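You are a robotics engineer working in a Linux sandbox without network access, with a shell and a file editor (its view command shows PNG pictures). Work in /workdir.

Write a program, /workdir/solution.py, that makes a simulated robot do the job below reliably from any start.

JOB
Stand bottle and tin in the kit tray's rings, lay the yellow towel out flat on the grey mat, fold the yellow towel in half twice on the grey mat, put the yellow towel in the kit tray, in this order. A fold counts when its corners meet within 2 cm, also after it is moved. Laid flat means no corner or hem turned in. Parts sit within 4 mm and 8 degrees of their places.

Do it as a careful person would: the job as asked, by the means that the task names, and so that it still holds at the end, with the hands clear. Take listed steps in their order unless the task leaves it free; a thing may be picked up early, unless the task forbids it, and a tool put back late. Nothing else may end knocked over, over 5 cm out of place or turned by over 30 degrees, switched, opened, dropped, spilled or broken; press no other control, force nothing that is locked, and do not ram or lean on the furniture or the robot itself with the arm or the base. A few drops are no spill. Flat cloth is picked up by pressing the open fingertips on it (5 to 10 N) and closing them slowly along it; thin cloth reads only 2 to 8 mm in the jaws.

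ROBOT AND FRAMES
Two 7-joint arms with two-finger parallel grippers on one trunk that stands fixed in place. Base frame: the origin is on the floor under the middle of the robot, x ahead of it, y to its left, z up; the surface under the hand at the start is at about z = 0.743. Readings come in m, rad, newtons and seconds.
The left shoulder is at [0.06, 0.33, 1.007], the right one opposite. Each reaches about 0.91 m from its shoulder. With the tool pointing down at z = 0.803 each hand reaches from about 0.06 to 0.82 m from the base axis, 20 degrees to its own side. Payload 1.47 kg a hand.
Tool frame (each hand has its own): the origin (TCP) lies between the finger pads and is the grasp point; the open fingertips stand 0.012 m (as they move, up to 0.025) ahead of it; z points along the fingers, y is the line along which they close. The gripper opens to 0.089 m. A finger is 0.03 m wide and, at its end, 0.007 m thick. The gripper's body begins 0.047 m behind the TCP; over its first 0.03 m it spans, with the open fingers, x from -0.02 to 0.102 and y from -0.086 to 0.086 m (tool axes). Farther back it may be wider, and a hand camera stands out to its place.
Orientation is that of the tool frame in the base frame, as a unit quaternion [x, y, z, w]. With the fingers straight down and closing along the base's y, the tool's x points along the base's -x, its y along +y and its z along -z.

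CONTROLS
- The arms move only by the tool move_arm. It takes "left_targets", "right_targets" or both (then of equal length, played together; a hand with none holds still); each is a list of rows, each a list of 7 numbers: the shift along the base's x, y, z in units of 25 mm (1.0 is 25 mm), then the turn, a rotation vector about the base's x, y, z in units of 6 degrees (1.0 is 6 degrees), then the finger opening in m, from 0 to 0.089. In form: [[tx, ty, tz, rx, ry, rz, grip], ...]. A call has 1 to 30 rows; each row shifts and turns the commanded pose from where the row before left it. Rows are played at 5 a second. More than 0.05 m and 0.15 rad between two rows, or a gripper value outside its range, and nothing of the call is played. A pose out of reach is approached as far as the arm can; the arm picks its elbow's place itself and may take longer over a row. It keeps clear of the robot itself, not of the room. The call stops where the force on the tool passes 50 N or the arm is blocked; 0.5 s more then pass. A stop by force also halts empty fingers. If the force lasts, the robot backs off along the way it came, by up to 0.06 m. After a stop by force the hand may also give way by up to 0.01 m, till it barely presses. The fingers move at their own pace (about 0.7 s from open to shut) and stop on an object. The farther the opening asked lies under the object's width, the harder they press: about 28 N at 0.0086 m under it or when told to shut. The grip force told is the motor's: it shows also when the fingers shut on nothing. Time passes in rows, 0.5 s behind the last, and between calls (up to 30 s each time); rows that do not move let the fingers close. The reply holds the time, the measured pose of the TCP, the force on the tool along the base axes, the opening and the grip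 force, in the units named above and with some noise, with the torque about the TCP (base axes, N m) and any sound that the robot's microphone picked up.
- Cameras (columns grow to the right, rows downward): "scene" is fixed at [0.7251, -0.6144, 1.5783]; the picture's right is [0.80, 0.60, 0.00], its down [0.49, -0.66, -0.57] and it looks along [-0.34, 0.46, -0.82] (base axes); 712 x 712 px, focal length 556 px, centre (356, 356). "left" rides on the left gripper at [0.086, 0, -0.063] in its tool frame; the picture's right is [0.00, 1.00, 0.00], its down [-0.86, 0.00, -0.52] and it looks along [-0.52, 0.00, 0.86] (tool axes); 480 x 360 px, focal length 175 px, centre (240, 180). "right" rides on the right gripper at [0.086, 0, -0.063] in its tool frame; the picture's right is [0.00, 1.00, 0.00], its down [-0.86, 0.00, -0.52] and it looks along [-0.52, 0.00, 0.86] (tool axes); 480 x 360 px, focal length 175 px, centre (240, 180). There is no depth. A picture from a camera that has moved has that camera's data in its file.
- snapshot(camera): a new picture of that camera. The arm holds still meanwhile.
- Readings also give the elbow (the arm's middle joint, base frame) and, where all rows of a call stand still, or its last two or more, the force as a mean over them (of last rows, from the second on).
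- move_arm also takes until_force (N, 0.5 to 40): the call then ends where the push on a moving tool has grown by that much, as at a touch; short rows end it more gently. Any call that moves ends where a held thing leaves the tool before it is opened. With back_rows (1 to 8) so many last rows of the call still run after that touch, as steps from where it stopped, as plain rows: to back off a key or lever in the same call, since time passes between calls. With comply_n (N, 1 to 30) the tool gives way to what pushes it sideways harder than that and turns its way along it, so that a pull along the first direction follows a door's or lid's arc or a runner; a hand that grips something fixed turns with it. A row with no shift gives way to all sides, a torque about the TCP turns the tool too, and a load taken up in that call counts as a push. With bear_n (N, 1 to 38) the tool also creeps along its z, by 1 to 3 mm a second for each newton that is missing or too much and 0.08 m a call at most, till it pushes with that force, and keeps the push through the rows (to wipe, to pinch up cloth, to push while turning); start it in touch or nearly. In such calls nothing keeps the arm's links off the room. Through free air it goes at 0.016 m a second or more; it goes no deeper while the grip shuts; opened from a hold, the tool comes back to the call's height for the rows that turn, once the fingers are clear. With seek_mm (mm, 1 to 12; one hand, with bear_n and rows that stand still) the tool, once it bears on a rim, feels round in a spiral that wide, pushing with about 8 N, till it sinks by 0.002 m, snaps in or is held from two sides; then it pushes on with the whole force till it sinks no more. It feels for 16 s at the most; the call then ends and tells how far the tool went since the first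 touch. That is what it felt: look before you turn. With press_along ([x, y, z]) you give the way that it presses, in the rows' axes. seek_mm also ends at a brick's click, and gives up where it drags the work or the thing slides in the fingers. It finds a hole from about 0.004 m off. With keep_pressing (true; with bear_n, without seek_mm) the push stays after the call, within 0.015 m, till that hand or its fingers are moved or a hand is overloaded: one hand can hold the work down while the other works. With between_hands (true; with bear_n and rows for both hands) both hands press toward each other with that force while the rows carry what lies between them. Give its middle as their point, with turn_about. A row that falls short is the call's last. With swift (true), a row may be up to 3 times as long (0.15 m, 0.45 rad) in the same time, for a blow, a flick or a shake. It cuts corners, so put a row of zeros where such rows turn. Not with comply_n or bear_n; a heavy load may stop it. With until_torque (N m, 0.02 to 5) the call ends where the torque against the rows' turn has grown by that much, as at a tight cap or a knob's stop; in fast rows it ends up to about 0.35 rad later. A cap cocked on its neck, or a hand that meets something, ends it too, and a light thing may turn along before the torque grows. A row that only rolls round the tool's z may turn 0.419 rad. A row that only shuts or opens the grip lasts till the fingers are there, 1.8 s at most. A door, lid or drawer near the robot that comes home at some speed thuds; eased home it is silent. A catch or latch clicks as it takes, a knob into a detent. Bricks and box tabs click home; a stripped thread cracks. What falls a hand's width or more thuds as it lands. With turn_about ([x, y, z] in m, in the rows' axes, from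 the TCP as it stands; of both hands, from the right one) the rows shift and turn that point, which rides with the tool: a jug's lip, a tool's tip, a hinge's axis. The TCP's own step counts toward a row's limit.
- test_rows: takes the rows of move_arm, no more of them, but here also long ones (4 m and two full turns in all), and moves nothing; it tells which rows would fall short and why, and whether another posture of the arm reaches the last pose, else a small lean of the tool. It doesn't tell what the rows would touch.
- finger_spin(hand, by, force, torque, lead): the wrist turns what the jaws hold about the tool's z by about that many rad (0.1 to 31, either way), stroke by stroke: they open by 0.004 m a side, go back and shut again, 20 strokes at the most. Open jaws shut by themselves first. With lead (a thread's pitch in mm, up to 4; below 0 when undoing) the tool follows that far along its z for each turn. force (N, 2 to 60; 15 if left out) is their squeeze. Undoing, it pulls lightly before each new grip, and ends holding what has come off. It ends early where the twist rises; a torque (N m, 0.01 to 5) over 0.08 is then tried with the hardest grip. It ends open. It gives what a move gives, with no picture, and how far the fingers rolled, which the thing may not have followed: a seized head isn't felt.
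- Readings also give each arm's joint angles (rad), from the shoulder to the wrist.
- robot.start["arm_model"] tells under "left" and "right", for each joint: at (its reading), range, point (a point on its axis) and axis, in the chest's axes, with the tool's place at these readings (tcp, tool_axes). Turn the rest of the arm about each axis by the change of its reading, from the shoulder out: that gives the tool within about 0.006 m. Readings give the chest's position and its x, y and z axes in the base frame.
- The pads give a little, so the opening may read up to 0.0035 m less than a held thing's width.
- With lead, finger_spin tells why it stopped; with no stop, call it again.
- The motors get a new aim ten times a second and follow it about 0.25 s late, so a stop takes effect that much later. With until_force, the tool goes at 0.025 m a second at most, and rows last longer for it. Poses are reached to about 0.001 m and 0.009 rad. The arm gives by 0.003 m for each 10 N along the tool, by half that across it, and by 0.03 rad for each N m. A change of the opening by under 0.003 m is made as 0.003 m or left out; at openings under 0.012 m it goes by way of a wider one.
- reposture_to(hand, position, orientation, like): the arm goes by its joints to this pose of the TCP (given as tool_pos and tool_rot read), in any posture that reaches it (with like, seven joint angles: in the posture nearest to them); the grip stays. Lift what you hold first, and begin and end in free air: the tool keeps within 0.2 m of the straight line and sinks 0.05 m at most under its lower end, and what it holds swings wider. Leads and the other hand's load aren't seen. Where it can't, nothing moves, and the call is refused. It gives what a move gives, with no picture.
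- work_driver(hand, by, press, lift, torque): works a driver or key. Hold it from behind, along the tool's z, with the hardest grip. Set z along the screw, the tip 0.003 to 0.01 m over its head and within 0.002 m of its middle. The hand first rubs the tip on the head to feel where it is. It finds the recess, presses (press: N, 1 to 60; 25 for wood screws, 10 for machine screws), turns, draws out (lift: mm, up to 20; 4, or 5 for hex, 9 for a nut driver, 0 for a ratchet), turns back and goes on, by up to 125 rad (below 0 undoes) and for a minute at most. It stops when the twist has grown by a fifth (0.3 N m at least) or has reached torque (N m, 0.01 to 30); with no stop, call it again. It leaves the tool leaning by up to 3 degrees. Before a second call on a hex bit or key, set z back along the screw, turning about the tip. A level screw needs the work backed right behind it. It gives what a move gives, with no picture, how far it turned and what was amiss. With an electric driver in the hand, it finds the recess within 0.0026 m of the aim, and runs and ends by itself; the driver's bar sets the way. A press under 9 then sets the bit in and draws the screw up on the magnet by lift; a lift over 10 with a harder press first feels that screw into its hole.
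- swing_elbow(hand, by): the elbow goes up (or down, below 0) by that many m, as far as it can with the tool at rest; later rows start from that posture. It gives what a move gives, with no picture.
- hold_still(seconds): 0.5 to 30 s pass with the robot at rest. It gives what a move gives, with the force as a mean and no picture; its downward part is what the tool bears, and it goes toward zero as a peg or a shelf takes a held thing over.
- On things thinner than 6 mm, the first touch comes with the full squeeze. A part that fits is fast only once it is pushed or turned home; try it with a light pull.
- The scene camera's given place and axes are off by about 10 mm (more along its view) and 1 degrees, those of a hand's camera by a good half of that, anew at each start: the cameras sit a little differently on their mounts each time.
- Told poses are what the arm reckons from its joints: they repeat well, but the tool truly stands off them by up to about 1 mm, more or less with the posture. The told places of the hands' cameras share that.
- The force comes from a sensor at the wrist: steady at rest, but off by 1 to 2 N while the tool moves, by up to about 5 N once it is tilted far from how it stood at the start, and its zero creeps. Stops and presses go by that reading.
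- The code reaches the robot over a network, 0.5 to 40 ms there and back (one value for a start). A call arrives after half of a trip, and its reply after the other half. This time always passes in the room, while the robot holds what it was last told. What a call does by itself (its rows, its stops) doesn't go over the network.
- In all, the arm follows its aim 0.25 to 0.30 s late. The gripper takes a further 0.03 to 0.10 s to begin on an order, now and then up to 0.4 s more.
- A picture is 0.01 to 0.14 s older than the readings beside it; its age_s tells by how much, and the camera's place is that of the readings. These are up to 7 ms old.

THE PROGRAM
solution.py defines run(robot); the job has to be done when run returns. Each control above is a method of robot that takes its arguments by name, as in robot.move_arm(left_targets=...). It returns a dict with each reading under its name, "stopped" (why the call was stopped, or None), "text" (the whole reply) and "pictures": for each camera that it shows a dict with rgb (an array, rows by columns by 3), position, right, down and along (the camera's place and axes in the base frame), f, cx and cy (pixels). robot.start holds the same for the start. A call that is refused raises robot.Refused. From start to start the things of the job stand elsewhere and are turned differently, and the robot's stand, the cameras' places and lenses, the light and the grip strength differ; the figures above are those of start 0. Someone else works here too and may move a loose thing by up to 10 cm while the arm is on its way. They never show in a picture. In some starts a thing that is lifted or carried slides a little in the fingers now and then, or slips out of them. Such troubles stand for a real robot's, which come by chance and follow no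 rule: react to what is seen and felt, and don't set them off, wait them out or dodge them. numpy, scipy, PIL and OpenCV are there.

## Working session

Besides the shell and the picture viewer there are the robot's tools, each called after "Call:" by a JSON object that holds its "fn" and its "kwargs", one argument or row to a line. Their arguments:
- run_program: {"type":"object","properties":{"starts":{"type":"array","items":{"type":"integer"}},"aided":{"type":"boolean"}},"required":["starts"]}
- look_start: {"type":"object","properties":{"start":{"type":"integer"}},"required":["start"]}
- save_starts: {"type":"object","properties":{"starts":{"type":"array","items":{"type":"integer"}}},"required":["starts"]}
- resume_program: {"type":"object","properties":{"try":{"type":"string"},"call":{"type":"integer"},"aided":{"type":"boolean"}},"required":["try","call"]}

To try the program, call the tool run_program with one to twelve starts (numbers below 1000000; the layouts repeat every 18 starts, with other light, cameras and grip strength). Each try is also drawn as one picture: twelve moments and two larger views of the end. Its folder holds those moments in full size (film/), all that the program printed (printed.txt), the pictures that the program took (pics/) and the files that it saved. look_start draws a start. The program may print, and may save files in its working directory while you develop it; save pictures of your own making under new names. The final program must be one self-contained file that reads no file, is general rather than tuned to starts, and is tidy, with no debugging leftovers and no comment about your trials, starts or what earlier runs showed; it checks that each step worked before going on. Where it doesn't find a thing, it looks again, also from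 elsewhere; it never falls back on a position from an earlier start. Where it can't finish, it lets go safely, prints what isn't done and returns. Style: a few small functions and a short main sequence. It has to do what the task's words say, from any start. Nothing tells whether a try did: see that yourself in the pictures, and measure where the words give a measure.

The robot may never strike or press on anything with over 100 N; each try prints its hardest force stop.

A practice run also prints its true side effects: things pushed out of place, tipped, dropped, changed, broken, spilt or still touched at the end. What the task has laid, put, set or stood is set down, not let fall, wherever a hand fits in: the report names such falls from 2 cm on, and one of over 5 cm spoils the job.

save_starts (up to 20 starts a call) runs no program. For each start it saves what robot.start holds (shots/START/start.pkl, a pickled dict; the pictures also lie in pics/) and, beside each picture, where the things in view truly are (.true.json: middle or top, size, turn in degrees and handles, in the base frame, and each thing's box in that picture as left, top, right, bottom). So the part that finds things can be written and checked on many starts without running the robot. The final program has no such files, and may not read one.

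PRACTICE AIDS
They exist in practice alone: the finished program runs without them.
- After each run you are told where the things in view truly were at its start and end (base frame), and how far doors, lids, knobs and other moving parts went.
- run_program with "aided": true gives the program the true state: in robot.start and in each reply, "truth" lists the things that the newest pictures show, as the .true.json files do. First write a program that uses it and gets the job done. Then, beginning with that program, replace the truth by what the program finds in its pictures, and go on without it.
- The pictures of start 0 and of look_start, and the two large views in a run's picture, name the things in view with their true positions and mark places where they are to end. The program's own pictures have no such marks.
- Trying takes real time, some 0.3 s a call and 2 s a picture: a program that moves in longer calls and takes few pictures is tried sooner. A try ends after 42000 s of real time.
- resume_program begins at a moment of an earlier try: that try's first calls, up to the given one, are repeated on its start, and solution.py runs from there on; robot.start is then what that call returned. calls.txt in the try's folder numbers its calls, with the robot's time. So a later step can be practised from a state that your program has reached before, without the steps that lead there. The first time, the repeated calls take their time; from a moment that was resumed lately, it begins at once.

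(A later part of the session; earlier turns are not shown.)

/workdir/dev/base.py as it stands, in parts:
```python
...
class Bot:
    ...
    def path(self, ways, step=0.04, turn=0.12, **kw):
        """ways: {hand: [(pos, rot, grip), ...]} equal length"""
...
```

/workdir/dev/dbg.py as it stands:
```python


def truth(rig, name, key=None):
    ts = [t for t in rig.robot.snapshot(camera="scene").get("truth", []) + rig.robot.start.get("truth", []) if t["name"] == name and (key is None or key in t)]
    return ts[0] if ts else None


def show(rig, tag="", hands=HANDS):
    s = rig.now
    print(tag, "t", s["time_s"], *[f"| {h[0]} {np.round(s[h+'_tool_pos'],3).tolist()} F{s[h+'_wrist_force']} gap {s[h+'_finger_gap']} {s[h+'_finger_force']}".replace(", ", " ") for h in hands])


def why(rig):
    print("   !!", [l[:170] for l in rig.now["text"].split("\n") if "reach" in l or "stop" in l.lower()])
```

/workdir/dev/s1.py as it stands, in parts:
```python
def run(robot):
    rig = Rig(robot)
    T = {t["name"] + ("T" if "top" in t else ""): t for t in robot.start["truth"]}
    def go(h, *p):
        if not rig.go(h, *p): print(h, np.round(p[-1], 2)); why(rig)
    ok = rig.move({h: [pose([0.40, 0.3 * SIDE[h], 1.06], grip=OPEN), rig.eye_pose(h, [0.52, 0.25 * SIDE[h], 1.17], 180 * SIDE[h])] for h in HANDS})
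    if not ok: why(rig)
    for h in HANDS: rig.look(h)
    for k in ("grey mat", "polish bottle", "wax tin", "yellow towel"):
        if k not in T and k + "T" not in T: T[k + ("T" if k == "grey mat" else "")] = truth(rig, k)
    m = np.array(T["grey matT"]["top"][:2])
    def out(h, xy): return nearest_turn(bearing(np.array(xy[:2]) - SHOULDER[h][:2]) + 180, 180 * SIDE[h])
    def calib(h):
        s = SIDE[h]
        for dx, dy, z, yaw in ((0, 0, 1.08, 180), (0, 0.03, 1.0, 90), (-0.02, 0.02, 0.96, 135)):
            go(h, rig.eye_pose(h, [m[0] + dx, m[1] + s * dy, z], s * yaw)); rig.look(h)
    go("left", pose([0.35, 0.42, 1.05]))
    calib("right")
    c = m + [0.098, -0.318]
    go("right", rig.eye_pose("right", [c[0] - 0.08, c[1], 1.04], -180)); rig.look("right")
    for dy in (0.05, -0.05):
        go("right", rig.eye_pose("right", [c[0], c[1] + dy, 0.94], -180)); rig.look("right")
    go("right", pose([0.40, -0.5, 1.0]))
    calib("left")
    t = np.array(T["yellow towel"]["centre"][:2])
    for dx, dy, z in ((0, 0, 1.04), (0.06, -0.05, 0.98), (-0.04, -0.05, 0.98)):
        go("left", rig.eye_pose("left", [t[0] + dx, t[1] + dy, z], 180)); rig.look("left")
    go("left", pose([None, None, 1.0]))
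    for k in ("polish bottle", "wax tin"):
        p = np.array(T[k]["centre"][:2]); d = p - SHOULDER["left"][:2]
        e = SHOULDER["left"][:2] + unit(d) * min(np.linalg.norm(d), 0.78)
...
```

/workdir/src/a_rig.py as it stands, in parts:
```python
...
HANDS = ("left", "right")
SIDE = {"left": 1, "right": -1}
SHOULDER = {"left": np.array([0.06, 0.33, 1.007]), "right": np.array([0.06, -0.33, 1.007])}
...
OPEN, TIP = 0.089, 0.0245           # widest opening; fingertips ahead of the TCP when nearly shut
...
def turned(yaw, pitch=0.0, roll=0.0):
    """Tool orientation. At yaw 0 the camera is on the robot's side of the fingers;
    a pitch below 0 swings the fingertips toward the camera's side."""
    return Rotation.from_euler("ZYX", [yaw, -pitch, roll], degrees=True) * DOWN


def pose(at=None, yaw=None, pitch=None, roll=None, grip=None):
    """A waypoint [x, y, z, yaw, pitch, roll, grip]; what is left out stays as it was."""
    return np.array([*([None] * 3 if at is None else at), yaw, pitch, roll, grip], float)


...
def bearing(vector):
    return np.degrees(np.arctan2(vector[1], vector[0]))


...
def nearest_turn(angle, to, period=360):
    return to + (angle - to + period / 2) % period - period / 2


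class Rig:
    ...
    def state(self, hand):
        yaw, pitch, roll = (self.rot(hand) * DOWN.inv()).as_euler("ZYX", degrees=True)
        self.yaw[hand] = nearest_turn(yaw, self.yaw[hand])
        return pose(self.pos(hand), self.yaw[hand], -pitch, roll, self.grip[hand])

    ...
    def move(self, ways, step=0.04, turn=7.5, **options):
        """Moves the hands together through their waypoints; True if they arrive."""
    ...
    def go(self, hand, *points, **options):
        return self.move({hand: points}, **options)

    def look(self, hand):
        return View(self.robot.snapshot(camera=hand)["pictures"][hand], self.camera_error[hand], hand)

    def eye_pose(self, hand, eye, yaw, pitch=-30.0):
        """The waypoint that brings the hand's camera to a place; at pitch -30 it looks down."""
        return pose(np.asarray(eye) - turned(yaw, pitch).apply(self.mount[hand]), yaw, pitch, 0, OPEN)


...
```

Call:
{"fn": "run_program", "kwargs": {
  "starts": [0,1,2,3,4,5,6,7,8],
  "aided": true
}}

```text
start 0: the program ran to its end; ended at 45 s after 34 calls; force stops 0; side effects: none; picture: runs/024_start0/film.png
truly, at the start (base frame, m): polish bottle middle [0.681, 0.111, 0.801], turned -45.0 degrees; wax tin middle [0.585, 0.234, 0.76], turned -76.0 degrees; yellow towel middle [0.304, 0.205, 0.758], its own corners [[0.215, 0.309, 0.759], [0.288, 0.253, 0.741], [0.276, 0.049, 0.744], [0.428, 0.167, 0.741]], 32% lying open; grey mat top [0.395, -0.095, 0.743], turned -90.0 degrees; kit tray top [0.348, -0.413, 0.744], turned -90.0 degrees; kit tray middle [0.381, -0.413, 0.757], turned -90.0 degrees
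truly, at the end (base frame, m): polish bottle middle [0.681, 0.111, 0.801], turned -45.0 degrees; wax tin middle [0.585, 0.234, 0.76], turned -76.0 degrees; yellow towel middle [0.304, 0.205, 0.758], its own corners [[0.215, 0.309, 0.759], [0.288, 0.253, 0.741], [0.276, 0.049, 0.744], [0.428, 0.167, 0.741]], 32% lying open; grey mat top [0.395, -0.095, 0.743], turned -90.0 degrees; kit tray top [0.348, -0.413, 0.744], turned -90.0 degrees; kit tray middle [0.381, -0.413, 0.757], turned -90.0 degrees
[[1.7, -1.2, -1.3, 2.4, -1.5, 1.1, 0.9], [0.1, -0.8, -0.7, 2.7, -0.4, 0.7, -0.2]]

start 1: the program ran to its end; ended at 44 s after 35 calls; force stops 0; side effects: none; picture: runs/024_start1/film.png
truly, at the start (base frame, m): polish bottle middle [0.513, 0.303, 0.801], turned 85.0 degrees; wax tin middle [0.767, 0.144, 0.76], turned -64.0 degrees; yellow towel middle [0.395, 0.305, 0.756], its own corners [[0.327, 0.399, 0.751], [0.398, 0.33, 0.741], [0.296, 0.213, 0.741], [0.468, 0.221, 0.741]], 26% lying open; grey mat top [0.445, -0.045, 0.743], turned -90.0 degrees; kit tray top [0.398, -0.363, 0.744], turned -90.0 degrees; kit tray middle [0.43, -0.363, 0.757], turned -90.0 degrees
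truly, at the end (base frame, m): polish bottle middle [0.513, 0.303, 0.801], turned 85.0 degrees; wax tin middle [0.767, 0.144, 0.76], turned -64.0 degrees; yellow towel middle [0.395, 0.305, 0.756], its own corners [[0.327, 0.399, 0.751], [0.398, 0.33, 0.741], [0.296, 0.213, 0.741], [0.468, 0.221, 0.741]], 26% lying open; grey mat top [0.445, -0.045, 0.743], turned -90.0 degrees; kit tray top [0.398, -0.363, 0.744], turned -90.0 degrees; kit tray middle [0.43, -0.363, 0.757], turned -90.0 degrees
[[2.4, -1.2, -1.6, 1.6, -1.6, 1.2, 0.7], [-0.8, -0.7, 0.2, 2.7, 0.6, 0.8, -1.0]]

start 2: the program ran to its end; ended at 40 s after 34 calls; force stops 0; side effects: none; picture: runs/024_start2/film.png
truly, at the start (base frame, m): polish bottle middle [0.691, 0.237, 0.801], turned 76.0 degrees; wax tin middle [0.814, 0.286, 0.76], turned 43.0 degrees; yellow towel middle [0.453, 0.32, 0.755], its own corners [[0.361, 0.393, 0.741], [0.436, 0.34, 0.741], [0.409, 0.173, 0.764], [0.578, 0.328, 0.745]], 35% lying open; grey mat top [0.545, 0.005, 0.743], turned -90.0 degrees; kit tray top [0.498, -0.313, 0.744], turned -90.0 degrees; kit tray middle [0.531, -0.313, 0.757], turned -90.0 degrees
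truly, at the end (base frame, m): polish bottle middle [0.691, 0.237, 0.801], turned 76.0 degrees; wax tin middle [0.814, 0.286, 0.76], turned 43.0 degrees; yellow towel middle [0.453, 0.32, 0.755], its own corners [[0.361, 0.393, 0.741], [0.436, 0.34, 0.741], [0.409, 0.173, 0.764], [0.578, 0.328, 0.745]], 35% lying open; grey mat top [0.545, 0.005, 0.743], turned -90.0 degrees; kit tray top [0.498, -0.313, 0.744], turned -90.0 degrees; kit tray middle [0.531, -0.313, 0.757], turned -90.0 degrees
[[-0.3, 0.6, 0.4, 1.6, -0.4, 0.5, 0.3], [-2.8, 0.9, 2.3, 2.7, -0.6, 0.8, -0.1]]

start 3: the program ran to its end; ended at 31 s after 35 calls; force stops 0; side effects: none; picture: runs/024_start3/film.png
truly, at the start (base frame, m): polish bottle middle [0.846, -0.016, 0.801], turned 137.0 degrees; wax tin middle [0.715, 0.279, 0.76], turned -62.0 degrees; yellow towel middle [0.551, 0.187, 0.758], its own corners [[0.512, 0.303, 0.741], [0.544, 0.19, 0.741], [0.454, 0.096, 0.741], [0.655, 0.164, 0.741]], 31% lying open; grey mat top [0.595, -0.145, 0.743], turned -90.0 degrees; kit tray top [0.548, -0.463, 0.744], turned -90.0 degrees; kit tray middle [0.581, -0.463, 0.757], turned -90.0 degrees
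truly, at the end (base frame, m): polish bottle middle [0.846, -0.016, 0.801], turned 137.0 degrees; wax tin middle [0.715, 0.279, 0.76], turned -62.0 degrees; yellow towel middle [0.551, 0.187, 0.758], its own corners [[0.512, 0.303, 0.741], [0.544, 0.19, 0.741], [0.454, 0.096, 0.741], [0.655, 0.164, 0.741]], 31% lying open; grey mat top [0.595, -0.145, 0.743], turned -90.0 degrees; kit tray top [0.548, -0.463, 0.744], turned -90.0 degrees; kit tray middle [0.581, -0.463, 0.757], turned -90.0 degrees
   !! ["left hand out of reach, approached as far as the arm can: row 1 (row 1: the arm would meet the robot's body; short by 0.004 m and 0.122 rad)"]
left [ 5.5e-01 -1.5e-01  9.8e-01  1.8e+02 -3.0e+01  0.0e+00  9.0e-02]
   !! ["left hand out of reach, approached as far as the arm can: row 3 (row 3: the arm would meet the robot's body; short by 0.022 m and 0.07 rad)"]
left [ 5.9e-01 -7.0e-02  9.0e-01  9.0e+01 -3.0e+01  0.0e+00  9.0e-02]
   !! ["left hand out of reach, approached as far as the arm can: row 1 (row 1: the arm would meet the robot's body; short by 0.037 m and 0.035 rad)"]
left [ 5.40e-01 -9.00e-02  8.60e-01  1.35e+02 -3.00e+01  0.00e+00  9.00e-02]
   !! ["left hand out of reach, approached as far as the arm can: row 1 (row 1: the arm would meet the robot's body; short by 0.029 m and 0.052 rad)"]
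left [ 5.1e-01  1.9e-01  9.4e-01  1.8e+02 -3.0e+01  0.0e+00  9.0e-02]
   !! ["left hand out of reach, approached as far as the arm can: row 1 (row 1: the arm would meet the robot's body; short by 0.015 m and 0.122 rad)"]
left [ 5.7e-01  1.4e-01  8.8e-01  1.8e+02 -3.0e+01  0.0e+00  9.0e-02]
   !! ["left hand out of reach, approached as far as the arm can: row 1 (row 1: the arm would meet the robot's body; short by 0.022 m and 0.122 rad)"]
left [ 4.7e-01  1.4e-01  8.8e-01  1.8e+02 -3.0e+01  0.0e+00  9.0e-02]
   !! ["left hand out of reach, approached as far as the arm can: row 1 (row 1: the arm would meet the robot's body; short by 0.019 m and 0.122 rad)"]
left [nan nan  1. nan nan nan nan]
   !! ["left hand out of reach, approached as far as the arm can: row 1 (row 1: the arm would meet the robot's body; short by 0.025 m and 0.0 rad)"]
left [ 7.3000e-01  3.0000e-02  9.4000e-01  1.5624e+02 -3.0000e+01  0.0000e+00
  9.0000e-02]
   !! ["left hand out of reach, approached as far as the arm can: row 1 (row 1: the arm would meet the robot's body; short by 0.039 m and 0.122 rad)"]
left [ 6.7000e-01  2.8000e-01  9.4000e-01  1.7555e+02 -3.0000e+01  0.0000e+00
  9.0000e-02]
   !! ["left hand out of reach, approached as far as the arm can: row 1 (row 1: the arm would meet the robot's body; short by 0.022 m and 0.122 rad)"]
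[[-2.3, -1.8, 0.6, 2.1, 1.1, 2.7, 3.1], [-0.1, -0.7, -0.4, 2.7, -0.0, 0.6, -0.5]]

start 4: the program ran to its end; ended at 43 s after 34 calls; force stops 0; side effects: none; picture: runs/024_start4/film.png
truly, at the start (base frame, m): polish bottle middle [0.745, 0.206, 0.801], turned 35.0 degrees; wax tin middle [0.652, 0.274, 0.76], turned -24.0 degrees; yellow towel middle [0.459, 0.233, 0.76], its own corners [[0.39, 0.331, 0.745], [0.451, 0.253, 0.741], [0.365, 0.117, 0.745], [0.566, 0.243, 0.741]], 32% lying open; grey mat top [0.545, -0.045, 0.743], turned -90.0 degrees; kit tray top [0.498, -0.363, 0.744], turned -90.0 degrees; kit tray middle [0.53, -0.363, 0.757], turned -90.0 degrees
truly, at the end (base frame, m): polish bottle middle [0.745, 0.206, 0.801], turned 35.0 degrees; wax tin middle [0.652, 0.274, 0.76], turned -24.0 degrees; yellow towel middle [0.459, 0.233, 0.76], its own corners [[0.39, 0.331, 0.745], [0.451, 0.253, 0.741], [0.365, 0.117, 0.745], [0.566, 0.243, 0.741]], 32% lying open; grey mat top [0.545, -0.045, 0.743], turned -90.0 degrees; kit tray top [0.498, -0.363, 0.744], turned -90.0 degrees; kit tray middle [0.53, -0.363, 0.757], turned -90.0 degrees
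[[-1.3, 0.2, 1.4, 2.3, -0.4, 0.3, 0.3], [-2.8, 0.9, 2.3, 2.7, -0.6, 0.8, -0.1]]

start 5: the program ran to its end; ended at 40 s after 34 calls; force stops 0; side effects: none; picture: runs/024_start5/film.png
truly, at the start (base frame, m): polish bottle middle [0.609, 0.13, 0.801], turned -66.0 degrees; wax tin middle [0.717, 0.163, 0.76], turned -120.0 degrees; yellow towel middle [0.346, 0.161, 0.757], its own corners [[0.287, 0.253, 0.748], [0.345, 0.186, 0.741], [0.261, 0.137, 0.741], [0.45, 0.163, 0.742]], 26% lying open; grey mat top [0.395, -0.095, 0.743], turned -90.0 degrees; kit tray top [0.348, -0.413, 0.744], turned -90.0 degrees; kit tray middle [0.381, -0.413, 0.757], turned -90.0 degrees
truly, at the end (base frame, m): polish bottle middle [0.609, 0.13, 0.801], turned -66.0 degrees; wax tin middle [0.717, 0.163, 0.76], turned -120.0 degrees; yellow towel middle [0.346, 0.161, 0.757], its own corners [[0.287, 0.253, 0.748], [0.345, 0.186, 0.741], [0.261, 0.137, 0.741], [0.45, 0.163, 0.742]], 26% lying open; grey mat top [0.395, -0.095, 0.743], turned -90.0 degrees; kit tray top [0.348, -0.413, 0.744], turned -90.0 degrees; kit tray middle [0.381, -0.413, 0.757], turned -90.0 degrees
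[[0.1, 0.3, 0.1, 2.0, -0.1, 0.4, 0.1], [0.1, -0.8, -0.7, 2.7, -0.4, 0.7, -0.2]]

start 6: the program ran to its end; ended at 45 s after 34 calls; force stops 0; side effects: none; picture: runs/024_start6/film.png
truly, at the start (base frame, m): polish bottle middle [0.773, 0.082, 0.801], turned -170.0 degrees; wax tin middle [0.69, 0.185, 0.76], turned 98.0 degrees; yellow towel middle [0.523, 0.149, 0.757], its own corners [[0.465, 0.263, 0.752], [0.515, 0.179, 0.741], [0.451, 0.023, 0.778], [0.638, 0.136, 0.741]], 32% lying open; grey mat top [0.595, -0.145, 0.743], turned -90.0 degrees; kit tray top [0.548, -0.463, 0.744], turned -90.0 degrees; kit tray middle [0.581, -0.463, 0.757], turned -90.0 degrees
truly, at the end (base frame, m): polish bottle middle [0.773, 0.082, 0.801], turned -170.0 degrees; wax tin middle [0.69, 0.185, 0.76], turned 98.0 degrees; yellow towel middle [0.523, 0.149, 0.757], its own corners [[0.465, 0.263, 0.752], [0.515, 0.179, 0.741], [0.451, 0.023, 0.778], [0.638, 0.136, 0.741]], 32% lying open; grey mat top [0.595, -0.145, 0.743], turned -90.0 degrees; kit tray top [0.548, -0.463, 0.744], turned -90.0 degrees; kit tray middle [0.581, -0.463, 0.757], turned -90.0 degrees
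[[-0.0, 0.2, 0.3, 2.1, -0.1, 0.3, 0.1], [-0.2, -0.7, -0.4, 2.7, 0.0, 0.6, -0.5]]

start 7: the program ran to its end; ended at 31 s after 35 calls; force stops 0; side effects: none; picture: runs/024_start7/film.png
truly, at the start (base frame, m): polish bottle middle [0.748, 0.154, 0.801], turned 49.0 degrees; wax tin middle [0.687, 0.246, 0.76], turned 42.0 degrees; yellow towel middle [0.399, 0.289, 0.759], its own corners [[0.367, 0.412, 0.746], [0.408, 0.316, 0.741], [0.297, 0.175, 0.746], [0.462, 0.195, 0.741]], 28% lying open; grey mat top [0.495, 0.005, 0.743], turned -90.0 degrees; kit tray top [0.448, -0.313, 0.744], turned -90.0 degrees; kit tray middle [0.481, -0.313, 0.757], turned -90.0 degrees
truly, at the end (base frame, m): polish bottle middle [0.748, 0.154, 0.801], turned 49.0 degrees; wax tin middle [0.687, 0.246, 0.76], turned 42.0 degrees; yellow towel middle [0.399, 0.289, 0.759], its own corners [[0.367, 0.412, 0.746], [0.408, 0.316, 0.741], [0.297, 0.175, 0.746], [0.462, 0.195, 0.741]], 28% lying open; grey mat top [0.495, 0.005, 0.743], turned -90.0 degrees; kit tray top [0.448, -0.313, 0.744], turned -90.0 degrees; kit tray middle [0.481, -0.313, 0.757], turned -90.0 degrees
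   !! ["left hand out of reach, approached as far as the arm can: row 1 (row 1: the arm would meet the robot's body; short by 0.004 m and 0.122 rad)"]
left [ 4.5e-01  1.0e-02  9.8e-01  1.8e+02 -3.0e+01  0.0e+00  9.0e-02]
   !! ["left hand out of reach, approached as far as the arm can: row 4 (row 4: the arm would meet the robot's body; short by 0.024 m and 0.122 rad)"]
left [ 5.e-01  8.e-02  9.e-01  9.e+01 -3.e+01  0.e+00  9.e-02]
   !! ["left hand out of reach, approached as far as the arm can: row 1 (row 1: the arm would meet the robot's body; short by 0.036 m and 0.035 rad)"]
left [ 4.40e-01  6.00e-02  8.60e-01  1.35e+02 -3.00e+01  0.00e+00  9.00e-02]
   !! ["left hand out of reach, approached as far as the arm can: row 1 (row 1: the arm would meet the robot's body; short by 0.039 m and 0.105 rad)"]
left [ 3.6e-01  2.9e-01  9.4e-01  1.8e+02 -3.0e+01  0.0e+00  9.0e-02]
   !! ["left hand out of reach, approached as far as the arm can: row 1 (row 1: the arm would meet the robot's body; short by 0.008 m and 0.122 rad)"]
left [ 4.2e-01  2.4e-01  8.8e-01  1.8e+02 -3.0e+01  0.0e+00  9.0e-02]
   !! ["left hand out of reach, approached as far as the arm can: row 1 (row 1: the arm would meet the robot's body; short by 0.014 m and 0.122 rad)"]
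left [ 3.2e-01  2.4e-01  8.8e-01  1.8e+02 -3.0e+01  0.0e+00  9.0e-02]
   !! ["left hand out of reach, approached as far as the arm can: row 1 (row 1: the arm would meet the robot's body; short by 0.014 m and 0.122 rad)"]
left [ 7.1000e-01  1.6000e-01  9.4000e-01  1.6565e+02 -3.0000e+01  0.0000e+00
  9.0000e-02]
   !! ["left hand out of reach, approached as far as the arm can: row 1 (row 1: the arm would meet the robot's body; short by 0.033 m and 0.122 rad)"]
left [ 6.4000e-01  2.5000e-01  9.4000e-01  1.7237e+02 -3.0000e+01  0.0000e+00
  9.0000e-02]
   !! ["left hand out of reach, approached as far as the arm can: row 1 (row 1: the arm would meet the robot's body; short by 0.023 m and 0.122 rad)"]
[[-2.4, -1.8, 0.6, 2.2, 1.1, 2.7, 3.0], [-2.7, 1.1, 2.2, 2.6, -0.8, 0.9, 0.1]]

start 8: the program ran to its end; ended at 44 s after 34 calls; force stops 0; side effects: none; picture: runs/024_start8/film.png
truly, at the start (base frame, m): polish bottle middle [0.78, 0.053, 0.801], turned -105.0 degrees; wax tin middle [0.73, 0.181, 0.76], turned 85.0 degrees; yellow towel middle [0.362, 0.205, 0.757], its own corners [[0.356, 0.321, 0.744], [0.374, 0.238, 0.741], [0.232, 0.171, 0.74], [0.422, 0.088, 0.746]], 30% lying open; grey mat top [0.445, -0.045, 0.743], turned -90.0 degrees; kit tray top [0.398, -0.363, 0.744], turned -90.0 degrees; kit tray middle [0.431, -0.363, 0.757], turned -90.0 degrees
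truly, at the end (base frame, m): polish bottle middle [0.78, 0.053, 0.801], turned -105.0 degrees; wax tin middle [0.73, 0.181, 0.76], turned 85.0 degrees; yellow towel middle [0.362, 0.205, 0.757], its own corners [[0.356, 0.321, 0.744], [0.374, 0.238, 0.741], [0.232, 0.171, 0.74], [0.422, 0.088, 0.746]], 30% lying open; grey mat top [0.445, -0.045, 0.743], turned -90.0 degrees; kit tray top [0.398, -0.363, 0.744], turned -90.0 degrees; kit tray middle [0.431, -0.363, 0.757], turned -90.0 degrees
[[0.9, 0.4, -0.7, 1.9, 0.6, 0.4, -0.4], [0.1, -0.8, -0.6, 2.7, -0.3, 0.7, -0.3]]
```

```bash
cd /workdir; python3 - <<'EOF'
import pickle,numpy as np
from scipy.spatial.transform import Rotation as R
for i in range(18):
    s=pickle.load(open(f'shots/{i}/start.pkl','rb'))
    o=[]
    for h in ('left','right'):
        e=(R.from_quat(s[h+'_tool_rot'])*R.from_quat([0,1,0,0]).inv()).as_euler('ZYX',degrees=True).round(0)
        o.append(f"{np.round(s[h+'_joint angles'],1).tolist()} e{e.tolist()}".replace(', ',' '))
    print(i,*o)
EOF
```

```text
0 [0.7 -0.2 -0.2 2.1 -0.1 1.2 -2.7] e[0.0 -0.0 -0.0] [1.4 -0.4 -0.9 2.1 -0.3 1.3 -2.4] e[0.0 0.0 -0.0]
1 [1.0 -0.4 -0.7 2.1 -0.3 1.3 -2.8] e[0.0 0.0 0.0] [0.5 -0.1 -0.0 2.0 0.0 1.2 -2.6] e[-0.0 0.0 -0.0]
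2 [1.3 -0.5 -0.9 2.2 -0.4 1.4 -2.6] e[0.0 0.0 0.0] [1.5 -0.3 -0.9 2.1 -0.3 1.3 -2.5] e[0.0 0.0 0.0]
3 [-0.4 0.1 -0.2 1.7 0.0 1.3 2.5] e[0.0 0.0 -0.0] [1.3 -0.7 -0.8 2.2 -0.5 1.5 -2.4] e[0.0 -0.0 -0.0]
4 [0.7 -0.3 -0.3 2.1 -0.1 1.3 -2.7] e[0.0 0.0 0.0] [0.7 -0.1 -0.2 2.1 -0.0 1.2 -2.6] e[0.0 0.0 0.0]
5 [0.7 -0.3 -0.3 2.0 -0.1 1.4 -2.7] e[0.0 0.0 0.0] [1.5 -0.5 -0.9 2.0 -0.3 1.4 -2.4] e[0.0 -0.0 0.0]
6 [1.7 -0.4 -1.3 2.1 -0.4 1.2 -2.5] e[0.0 0.0 0.0] [1.7 -0.7 -1.0 1.9 -0.6 1.6 -2.3] e[0.0 0.0 0.0]
7 [-0.9 -0.3 -0.0 2.0 0.0 1.4 2.3] e[0.0 -0.0 -0.0] [0.8 -0.3 -0.1 2.1 -0.0 1.4 -2.5] e[0.0 0.0 0.0]
8 [1.2 -0.4 -0.8 2.1 -0.3 1.4 -2.6] e[0.0 -0.0 0.0] [1.4 -0.4 -0.9 2.2 -0.3 1.3 -2.4] e[0.0 0.0 0.0]
9 [-0.3 -0.3 -0.6 2.0 -0.2 1.4 2.3] e[0.0 0.0 0.0] [0.5 0.0 0.1 1.9 0.0 1.2 -2.6] e[0.0 0.0 0.0]
10 [0.6 -0.5 -0.3 2.2 -0.1 1.4 -2.8] e[0.0 0.0 0.0] [1.5 -0.3 -0.9 2.0 -0.2 1.4 -2.5] e[0.0 -0.0 -0.0]
11 [1.1 -0.6 -0.6 2.1 -0.3 1.5 -2.6] e[0.0 0.0 0.0] [0.7 -0.1 -0.2 2.0 -0.0 1.3 -2.6] e[0.0 0.0 -0.0]
12 [-0.9 -0.3 0.1 2.1 0.0 1.3 2.3] e[0.0 0.0 0.0] [0.5 -0.1 -0.1 2.1 -0.0 1.1 -2.8] e[0.0 0.0 0.0]
13 [-0.2 0.1 -0.5 1.7 0.1 1.3 2.4] e[0.0 0.0 0.0] [1.4 -0.4 -0.9 2.1 -0.3 1.4 -2.4] e[0.0 -0.0 -0.0]
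14 [1.1 -0.3 -0.7 1.9 -0.2 1.4 -2.7] e[0.0 0.0 0.0] [1.0 -0.2 -0.4 2.0 -0.1 1.3 -2.6] e[0.0 0.0 0.0]
15 [-0.8 -0.3 0.2 2.0 0.0 1.4 2.4] e[0.0 0.0 0.0] [1.9 -0.7 -1.5 1.8 -0.7 1.4 -2.6] e[0.0 0.0 0.0]
16 [1.1 -0.4 -0.6 2.1 -0.2 1.3 -2.6] e[-0.0 -0.0 0.0] [0.5 -0.1 0.0 2.1 0.0 1.1 -2.6] e[0.0 0.0 0.0]
17 [1.8 -0.6 -1.3 2.0 -0.6 1.3 -2.4] e[0.0 0.0 0.0] [1.4 -0.5 -0.8 2.0 -0.4 1.4 -2.4] e[0.0 -0.0 0.0]
```

```bash
cd /workdir; python3 - <<'EOF'
s=open('src/a_rig.py').read()
s=s.replace('''    def look(self, hand):''','''    def fly(self, hand, goal):
        """Goes through free air by the joints, into the plain elbow-up posture."""
        goal = np.where(np.isnan(goal), self.state(hand), goal)
        side, out = SIDE[hand], bearing(goal[:3] - SHOULDER[hand])
        goal[3] = nearest_turn(goal[3], out + 180 * side)
        like = np.radians([-side * out, 0, 0, 120, 0, 60, side * (goal[3] - out) - 180])
        try:
            self.now = self.robot.reposture_to(hand=hand, position=goal[:3].tolist(), like=like.tolist(),
                                               orientation=turned(*goal[3:6]).as_quat().tolist())
            self.yaw[hand] = goal[3]
        except self.robot.Refused as e:
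            print("refused", hand, goal.round(2), e)
        return self.go(hand, goal)

    def look(self, hand):''')
open('src/a_rig.py','w').write(s)
s=open('dev/s1.py').read()
s=s.replace('''    ok = rig.move({h: [pose([0.40, 0.3 * SIDE[h], 1.06], grip=OPEN), rig.eye_pose(h, [0.52, 0.25 * SIDE[h], 1.17], 180 * SIDE[h])] for h in HANDS})
    if not ok: why(rig)
''','''    for h in HANDS:
        if not rig.fly(h, rig.eye_pose(h, [0.56, 0.25 * SIDE[h], 1.17], 180 * SIDE[h])): why(rig)
    print(rig.now["time_s"], [np.round(rig.now[h + "_joint angles"], 1).tolist() for h in HANDS])
''').replace('[0.35, 0.42, 1.05]','[0.45, 0.42, 1.05]').replace('[0.40, -0.5, 1.0]','[0.48, -0.5, 1.0]')
open('dev/s1.py','w').write(s)
EOF
cat src/a_rig.py dev/dbg.py dev/s1.py > solution.py
```

```text
(no output)
```

Call:
{"fn": "run_program", "kwargs": {
  "starts": [3,7,9,10,11,12,13,14,15,16,17],
  "aided": true
}}

```text
start 3: the program ran to its end; ended at 44 s after 37 calls; force stops 0; side effects: none; picture: runs/025_start3/film.png
truly, at the start (base frame, m): polish bottle middle [0.846, -0.016, 0.801], turned 137.0 degrees; wax tin middle [0.715, 0.279, 0.76], turned -62.0 degrees; yellow towel middle [0.551, 0.187, 0.758], its own corners [[0.512, 0.303, 0.741], [0.544, 0.19, 0.741], [0.454, 0.096, 0.741], [0.655, 0.164, 0.741]], 31% lying open; grey mat top [0.595, -0.145, 0.743], turned -90.0 degrees; kit tray top [0.548, -0.463, 0.744], turned -90.0 degrees; kit tray middle [0.581, -0.463, 0.757], turned -90.0 degrees
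truly, at the end (base frame, m): polish bottle middle [0.846, -0.016, 0.801], turned 137.0 degrees; wax tin middle [0.715, 0.279, 0.76], turned -62.0 degrees; yellow towel middle [0.551, 0.187, 0.758], its own corners [[0.512, 0.303, 0.741], [0.544, 0.19, 0.741], [0.454, 0.096, 0.741], [0.655, 0.164, 0.741]], 31% lying open; grey mat top [0.595, -0.145, 0.743], turned -90.0 degrees; kit tray top [0.548, -0.463, 0.744], turned -90.0 degrees; kit tray middle [0.581, -0.463, 0.757], turned -90.0 degrees
8.5 [[0.2, -0.4, 0.0, 2.3, -0.1, 0.7, 0.3], [0.2, -0.4, 0.0, 2.3, -0.1, 0.7, 0.3]]
[[-0.3, 0.2, 0.4, 2.1, -0.2, 0.3, 0.2], [-0.3, -0.4, -0.1, 2.5, 0.3, 0.6, -0.7]]

start 7: the program ran to its end; ended at 45 s after 37 calls; force stops 0; side effects: none; picture: runs/025_start7/film.png
truly, at the start (base frame, m): polish bottle middle [0.748, 0.154, 0.801], turned 49.0 degrees; wax tin middle [0.687, 0.246, 0.76], turned 42.0 degrees; yellow towel middle [0.399, 0.289, 0.759], its own corners [[0.367, 0.412, 0.746], [0.408, 0.316, 0.741], [0.297, 0.175, 0.746], [0.462, 0.195, 0.741]], 28% lying open; grey mat top [0.495, 0.005, 0.743], turned -90.0 degrees; kit tray top [0.448, -0.313, 0.744], turned -90.0 degrees; kit tray middle [0.481, -0.313, 0.757], turned -90.0 degrees
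truly, at the end (base frame, m): polish bottle middle [0.748, 0.154, 0.801], turned 49.0 degrees; wax tin middle [0.687, 0.246, 0.76], turned 42.0 degrees; yellow towel middle [0.399, 0.289, 0.759], its own corners [[0.367, 0.412, 0.746], [0.408, 0.316, 0.741], [0.297, 0.175, 0.746], [0.462, 0.195, 0.741]], 28% lying open; grey mat top [0.495, 0.005, 0.743], turned -90.0 degrees; kit tray top [0.448, -0.313, 0.744], turned -90.0 degrees; kit tray middle [0.481, -0.313, 0.757], turned -90.0 degrees
8.3 [[0.2, -0.4, 0.0, 2.3, -0.1, 0.7, 0.3], [0.1, -0.4, 0.1, 2.3, -0.1, 0.7, 0.3]]
[[2.0, -0.6, -1.7, 2.1, -1.1, 0.6, 0.7], [-2.5, 0.8, 2.1, 2.5, -0.7, 0.7, 0.1]]

start 9: the program ran to its end; ended at 44 s after 37 calls; force stops 0; side effects: none; picture: runs/025_start9/film.png
truly, at the start (base frame, m): polish bottle middle [0.6, 0.387, 0.801], turned -93.0 degrees; wax tin middle [0.655, 0.302, 0.76], turned -116.0 degrees; yellow towel middle [0.461, 0.377, 0.756], its own corners [[0.405, 0.49, 0.752], [0.448, 0.404, 0.741], [0.35, 0.267, 0.741], [0.557, 0.339, 0.742]], 34% lying open; grey mat top [0.495, 0.055, 0.743], turned -90.0 degrees; kit tray top [0.448, -0.263, 0.744], turned -90.0 degrees; kit tray middle [0.481, -0.263, 0.757], turned -90.0 degrees
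truly, at the end (base frame, m): polish bottle middle [0.6, 0.387, 0.801], turned -93.0 degrees; wax tin middle [0.655, 0.302, 0.76], turned -116.0 degrees; yellow towel middle [0.461, 0.377, 0.756], its own corners [[0.405, 0.49, 0.752], [0.448, 0.404, 0.741], [0.35, 0.267, 0.741], [0.557, 0.339, 0.742]], 34% lying open; grey mat top [0.495, 0.055, 0.743], turned -90.0 degrees; kit tray top [0.448, -0.263, 0.744], turned -90.0 degrees; kit tray middle [0.481, -0.263, 0.757], turned -90.0 degrees
8.4 [[0.2, -0.4, 0.0, 2.3, -0.1, 0.7, 0.3], [0.2, -0.4, 0.1, 2.3, -0.1, 0.7, 0.3]]
[[-0.3, 0.0, 0.4, 2.3, -0.0, 0.3, 0.0], [-0.3, -0.4, -0.1, 2.5, 0.3, 0.6, -0.7]]

start 10: the program ran to its end; ended at 47 s after 37 calls; force stops 0; side effects: none; picture: runs/025_start10/film.png
truly, at the start (base frame, m): polish bottle middle [0.806, 0.182, 0.801], turned 40.0 degrees; wax tin middle [0.611, 0.387, 0.76], turned -168.0 degrees; yellow towel middle [0.473, 0.28, 0.757], its own corners [[0.391, 0.378, 0.746], [0.456, 0.329, 0.744], [0.424, 0.145, 0.777], [0.585, 0.224, 0.741]], 32% lying open; grey mat top [0.545, -0.045, 0.743], turned -90.0 degrees; kit tray top [0.498, -0.363, 0.744], turned -90.0 degrees; kit tray middle [0.531, -0.363, 0.757], turned -90.0 degrees
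truly, at the end (base frame, m): polish bottle middle [0.806, 0.182, 0.801], turned 40.0 degrees; wax tin middle [0.611, 0.387, 0.76], turned -168.0 degrees; yellow towel middle [0.473, 0.28, 0.757], its own corners [[0.391, 0.378, 0.746], [0.456, 0.329, 0.744], [0.424, 0.145, 0.777], [0.585, 0.224, 0.741]], 32% lying open; grey mat top [0.545, -0.045, 0.743], turned -90.0 degrees; kit tray top [0.498, -0.363, 0.744], turned -90.0 degrees; kit tray middle [0.531, -0.363, 0.757], turned -90.0 degrees
9.8 [[0.2, -0.4, 0.0, 2.3, -0.1, 0.7, 0.3], [0.2, -0.4, 0.0, 2.3, -0.1, 0.7, 0.3]]
[[-0.7, -0.1, 0.6, 2.4, 0.2, 0.3, -0.2], [-1.3, -0.5, 0.7, 2.4, 0.9, 0.8, -1.1]]

start 11: the program ran to its end; ended at 47 s after 37 calls; force stops 0; side effects: none; picture: runs/025_start11/film.png
truly, at the start (base frame, m): polish bottle middle [0.707, 0.098, 0.801], turned -65.0 degrees; wax tin middle [0.605, 0.293, 0.76], turned 21.0 degrees; yellow towel middle [0.345, 0.244, 0.758], its own corners [[0.263, 0.33, 0.745], [0.341, 0.281, 0.741], [0.25, 0.152, 0.761], [0.445, 0.175, 0.743]], 29% lying open; grey mat top [0.445, -0.045, 0.743], turned -90.0 degrees; kit tray top [0.398, -0.363, 0.744], turned -90.0 degrees; kit tray middle [0.43, -0.363, 0.757], turned -90.0 degrees
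truly, at the end (base frame, m): polish bottle middle [0.707, 0.098, 0.801], turned -65.0 degrees; wax tin middle [0.605, 0.293, 0.76], turned 21.0 degrees; yellow towel middle [0.345, 0.244, 0.758], its own corners [[0.263, 0.33, 0.745], [0.341, 0.281, 0.741], [0.25, 0.152, 0.761], [0.445, 0.175, 0.743]], 29% lying open; grey mat top [0.445, -0.045, 0.743], turned -90.0 degrees; kit tray top [0.398, -0.363, 0.744], turned -90.0 degrees; kit tray middle [0.43, -0.363, 0.757], turned -90.0 degrees
9.6 [[0.2, -0.4, 0.0, 2.3, -0.1, 0.7, 0.3], [0.2, -0.4, 0.0, 2.3, -0.1, 0.7, 0.3]]
[[1.6, -1.2, -1.3, 2.4, -1.5, 1.1, 0.9], [-0.4, -0.4, -0.0, 2.5, 0.4, 0.6, -0.7]]

start 12: the program ran to its end; ended at 45 s after 37 calls; force stops 0; side effects: none; picture: runs/025_start12/film.png
truly, at the start (base frame, m): polish bottle middle [0.717, 0.183, 0.801], turned 164.0 degrees; wax tin middle [0.698, 0.354, 0.76], turned 144.0 degrees; yellow towel middle [0.529, 0.176, 0.76], its own corners [[0.486, 0.283, 0.741], [0.521, 0.201, 0.741], [0.41, 0.086, 0.744], [0.65, 0.162, 0.741]], 33% lying open; grey mat top [0.545, -0.095, 0.743], turned -90.0 degrees; kit tray top [0.498, -0.413, 0.744], turned -90.0 degrees; kit tray middle [0.531, -0.413, 0.757], turned -90.0 degrees
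truly, at the end (base frame, m): polish bottle middle [0.717, 0.183, 0.801], turned 164.0 degrees; wax tin middle [0.698, 0.354, 0.76], turned 144.0 degrees; yellow towel middle [0.529, 0.176, 0.76], its own corners [[0.486, 0.283, 0.741], [0.521, 0.201, 0.741], [0.41, 0.086, 0.744], [0.65, 0.162, 0.741]], 33% lying open; grey mat top [0.545, -0.095, 0.743], turned -90.0 degrees; kit tray top [0.498, -0.413, 0.744], turned -90.0 degrees; kit tray middle [0.531, -0.413, 0.757], turned -90.0 degrees
8.8 [[0.1, -0.4, 0.1, 2.3, -0.1, 0.7, 0.3], [0.2, -0.4, 0.0, 2.3, -0.1, 0.7, 0.3]]
[[-0.2, 0.2, 0.2, 2.1, -0.1, 0.3, 0.1], [-0.6, -0.4, 0.1, 2.5, 0.5, 0.6, -0.8]]

start 13: the program ran to its end; ended at 45 s after 37 calls; force stops 0; side effects: none; picture: runs/025_start13/film.png
truly, at the start (base frame, m): polish bottle middle [0.902, 0.147, 0.801], turned -110.0 degrees; wax tin middle [0.752, 0.169, 0.76], turned -151.0 degrees; yellow towel middle [0.511, 0.231, 0.756], its own corners [[0.504, 0.349, 0.789], [0.527, 0.265, 0.741], [0.372, 0.21, 0.732], [0.567, 0.102, 0.742]], 33% lying open; grey mat top [0.595, -0.095, 0.743], turned -90.0 degrees; kit tray top [0.548, -0.413, 0.744], turned -90.0 degrees; kit tray middle [0.581, -0.413, 0.757], turned -90.0 degrees
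truly, at the end (base frame, m): polish bottle middle [0.902, 0.147, 0.801], turned -110.0 degrees; wax tin middle [0.752, 0.169, 0.76], turned -151.0 degrees; yellow towel middle [0.511, 0.231, 0.756], its own corners [[0.504, 0.349, 0.789], [0.527, 0.265, 0.741], [0.372, 0.21, 0.732], [0.567, 0.102, 0.742]], 33% lying open; grey mat top [0.595, -0.095, 0.743], turned -90.0 degrees; kit tray top [0.548, -0.413, 0.744], turned -90.0 degrees; kit tray middle [0.581, -0.413, 0.757], turned -90.0 degrees
8.3 [[0.2, -0.4, 0.0, 2.3, -0.1, 0.7, 0.3], [0.2, -0.4, 0.0, 2.3, -0.1, 0.7, 0.3]]
[[-0.3, 0.4, 0.5, 1.8, -0.4, 0.4, 0.3], [-0.7, -0.4, 0.2, 2.5, 0.5, 0.6, -0.8]]

start 14: the program ran to its end; ended at 47 s after 37 calls; force stops 0; side effects: none; picture: runs/025_start14/film.png
truly, at the start (base frame, m): polish bottle middle [0.532, 0.326, 0.801], turned -108.0 degrees; wax tin middle [0.679, 0.166, 0.76], turned -47.0 degrees; yellow towel middle [0.368, 0.257, 0.757], its own corners [[0.331, 0.376, 0.743], [0.381, 0.284, 0.741], [0.254, 0.172, 0.741], [0.443, 0.156, 0.741]], 29% lying open; grey mat top [0.445, -0.095, 0.743], turned -90.0 degrees; kit tray top [0.398, -0.413, 0.744], turned -90.0 degrees; kit tray middle [0.43, -0.413, 0.757], turned -90.0 degrees
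truly, at the end (base frame, m): polish bottle middle [0.532, 0.326, 0.801], turned -108.0 degrees; wax tin middle [0.679, 0.166, 0.76], turned -47.0 degrees; yellow towel middle [0.368, 0.257, 0.757], its own corners [[0.331, 0.376, 0.743], [0.381, 0.284, 0.741], [0.254, 0.172, 0.741], [0.443, 0.156, 0.741]], 29% lying open; grey mat top [0.445, -0.095, 0.743], turned -90.0 degrees; kit tray top [0.398, -0.413, 0.744], turned -90.0 degrees; kit tray middle [0.43, -0.413, 0.757], turned -90.0 degrees
9.6 [[0.2, -0.4, 0.0, 2.3, -0.2, 0.7, 0.3], [0.2, -0.4, 0.0, 2.4, -0.1, 0.7, 0.3]]
[[2.1, -1.1, -1.5, 2.0, -1.5, 1.1, 0.8], [0.3, -0.5, -0.7, 2.5, -0.2, 0.5, -0.3]]

start 15: the program ran to its end; ended at 43 s after 37 calls; force stops 0; side effects: none; picture: runs/025_start15/film.png
truly, at the start (base frame, m): polish bottle middle [0.575, 0.135, 0.801], turned -20.0 degrees; wax tin middle [0.62, 0.282, 0.76], turned -37.0 degrees; yellow towel middle [0.358, 0.142, 0.757], its own corners [[0.362, 0.265, 0.748], [0.371, 0.173, 0.741], [0.221, 0.093, 0.747], [0.45, 0.085, 0.741]], 31% lying open; grey mat top [0.445, -0.145, 0.743], turned -90.0 degrees; kit tray top [0.398, -0.463, 0.744], turned -90.0 degrees; kit tray middle [0.43, -0.463, 0.757], turned -90.0 degrees
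truly, at the end (base frame, m): polish bottle middle [0.575, 0.135, 0.801], turned -20.0 degrees; wax tin middle [0.62, 0.282, 0.76], turned -37.0 degrees; yellow towel middle [0.358, 0.142, 0.757], its own corners [[0.362, 0.265, 0.748], [0.371, 0.173, 0.741], [0.221, 0.093, 0.747], [0.45, 0.085, 0.741]], 31% lying open; grey mat top [0.445, -0.145, 0.743], turned -90.0 degrees; kit tray top [0.398, -0.463, 0.744], turned -90.0 degrees; kit tray middle [0.43, -0.463, 0.757], turned -90.0 degrees
8.7 [[0.2, -0.4, 0.0, 2.3, -0.1, 0.7, 0.3], [0.2, -0.4, 0.0, 2.3, -0.1, 0.7, 0.3]]
[[0.1, -0.1, -0.1, 2.4, -0.0, 0.3, -0.0], [0.2, -0.5, -0.6, 2.5, -0.1, 0.5, -0.4]]

start 16: the program ran to its end; ended at 45 s after 37 calls; force stops 0; side effects: none; picture: runs/025_start16/film.png
truly, at the start (base frame, m): polish bottle middle [0.725, 0.194, 0.801], turned -85.0 degrees; wax tin middle [0.66, 0.272, 0.76], turned -86.0 degrees; yellow towel middle [0.373, 0.253, 0.757], its own corners [[0.332, 0.378, 0.752], [0.376, 0.296, 0.741], [0.257, 0.159, 0.758], [0.469, 0.232, 0.742]], 33% lying open; grey mat top [0.445, -0.045, 0.743], turned -90.0 degrees; kit tray top [0.398, -0.363, 0.744], turned -90.0 degrees; kit tray middle [0.431, -0.363, 0.757], turned -90.0 degrees
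truly, at the end (base frame, m): polish bottle middle [0.725, 0.194, 0.801], turned -85.0 degrees; wax tin middle [0.66, 0.272, 0.76], turned -86.0 degrees; yellow towel middle [0.373, 0.253, 0.757], its own corners [[0.332, 0.378, 0.752], [0.376, 0.296, 0.741], [0.257, 0.159, 0.758], [0.469, 0.232, 0.742]], 33% lying open; grey mat top [0.445, -0.045, 0.743], turned -90.0 degrees; kit tray top [0.398, -0.363, 0.744], turned -90.0 degrees; kit tray middle [0.431, -0.363, 0.757], turned -90.0 degrees
9.4 [[0.2, -0.4, 0.0, 2.3, -0.1, 0.7, 0.3], [0.2, -0.4, 0.0, 2.3, -0.1, 0.7, 0.3]]
[[1.8, -0.5, -1.7, 2.2, -1.0, 0.5, 0.7], [-0.5, -0.4, 0.0, 2.5, 0.4, 0.6, -0.7]]

start 17: the program ran to its end; ended at 46 s after 37 calls; force stops 0; side effects: none; picture: runs/025_start17/film.png
truly, at the start (base frame, m): polish bottle middle [0.719, 0.126, 0.801], turned 88.0 degrees; wax tin middle [0.582, 0.261, 0.76], turned -32.0 degrees; yellow towel middle [0.407, 0.225, 0.756], its own corners [[0.384, 0.348, 0.741], [0.406, 0.247, 0.741], [0.276, 0.139, 0.734], [0.525, 0.157, 0.742]], 37% lying open; grey mat top [0.495, -0.095, 0.743], turned -90.0 degrees; kit tray top [0.448, -0.413, 0.744], turned -90.0 degrees; kit tray middle [0.481, -0.413, 0.757], turned -90.0 degrees
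truly, at the end (base frame, m): polish bottle middle [0.719, 0.126, 0.801], turned 88.0 degrees; wax tin middle [0.582, 0.261, 0.76], turned -32.0 degrees; yellow towel middle [0.407, 0.225, 0.756], its own corners [[0.384, 0.348, 0.741], [0.406, 0.247, 0.741], [0.276, 0.139, 0.734], [0.525, 0.157, 0.742]], 37% lying open; grey mat top [0.495, -0.095, 0.743], turned -90.0 degrees; kit tray top [0.448, -0.413, 0.744], turned -90.0 degrees; kit tray middle [0.481, -0.413, 0.757], turned -90.0 degrees
9.0 [[0.2, -0.4, 0.0, 2.4, -0.1, 0.7, 0.3], [0.2, -0.4, 0.0, 2.3, -0.1, 0.7, 0.3]]
[[-0.1, -0.2, 0.2, 2.5, 0.1, 0.3, -0.1], [-0.3, -0.4, -0.2, 2.5, 0.3, 0.6, -0.7]]
```

```bash
cd /workdir
cat > dev/data.py <<'EOF'
import json,glob,os,numpy as np
from PIL import Image
def load(f):
    p=json.load(open(f[:-4]+'.json')); p['rgb']=np.array(Image.open(f).convert('RGB')); p['file']=f
    for k in ('position','right','down','along'): p[k]=np.array(p[k])
    return p
def pics(d,hand): return [load(f) for f in sorted(glob.glob(f'{d}/pics/*_{hand}.png'))]
def survey(i):
    d=f'/workdir/runs/025_start{i}' if os.path.exists(f'/workdir/runs/025_start{i}') else f'/workdir/runs/024_start{i}'
    return {h:pics(d,h) for h in ('left','right')}
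def true(i):
    T={}
    for f in glob.glob(f'/workdir/shots/{i}/pics/*.true.json'):
        for t in json.load(open(f))['things']: T[t['name']+('T' if 'top' in t else '')]=t
    return T
def sheet(ims,cols,out='/tmp/a.png'):
    h=max(i.shape[0] for i in ims); w=max(i.shape[1] for i in ims)
    S=np.zeros((h*((len(ims)+cols-1)//cols),w*cols,3),np.uint8)
    for k,i in enumerate(ims):
        if i.ndim==2: i=np.dstack([i]*3)
        S[(k//cols)*h:(k//cols)*h+i.shape[0],(k%cols)*w:(k%cols)*w+i.shape[1]]=i
    Image.fromarray(S).save(out)
EOF
python3 - <<'EOF'
import sys; sys.path.insert(0,'dev')
from data import *
s=survey(13); print([os.path.basename(p['file']) for h in s for p in s[h]])
sheet([p['rgb'] for h in s for p in s[h] if '000_' not in p['file']],4)
EOF
```

```text
['000_left.png', '006_left.png', '026_left.png', '028_left.png', '031_left.png', '033_left.png', '035_left.png', '038_left.png', '041_left.png', '044_left.png', '000_right.png', '007_right.png', '010_right.png', '013_right.png', '015_right.png', '017_right.png', '020_right.png', '022_right.png']
```

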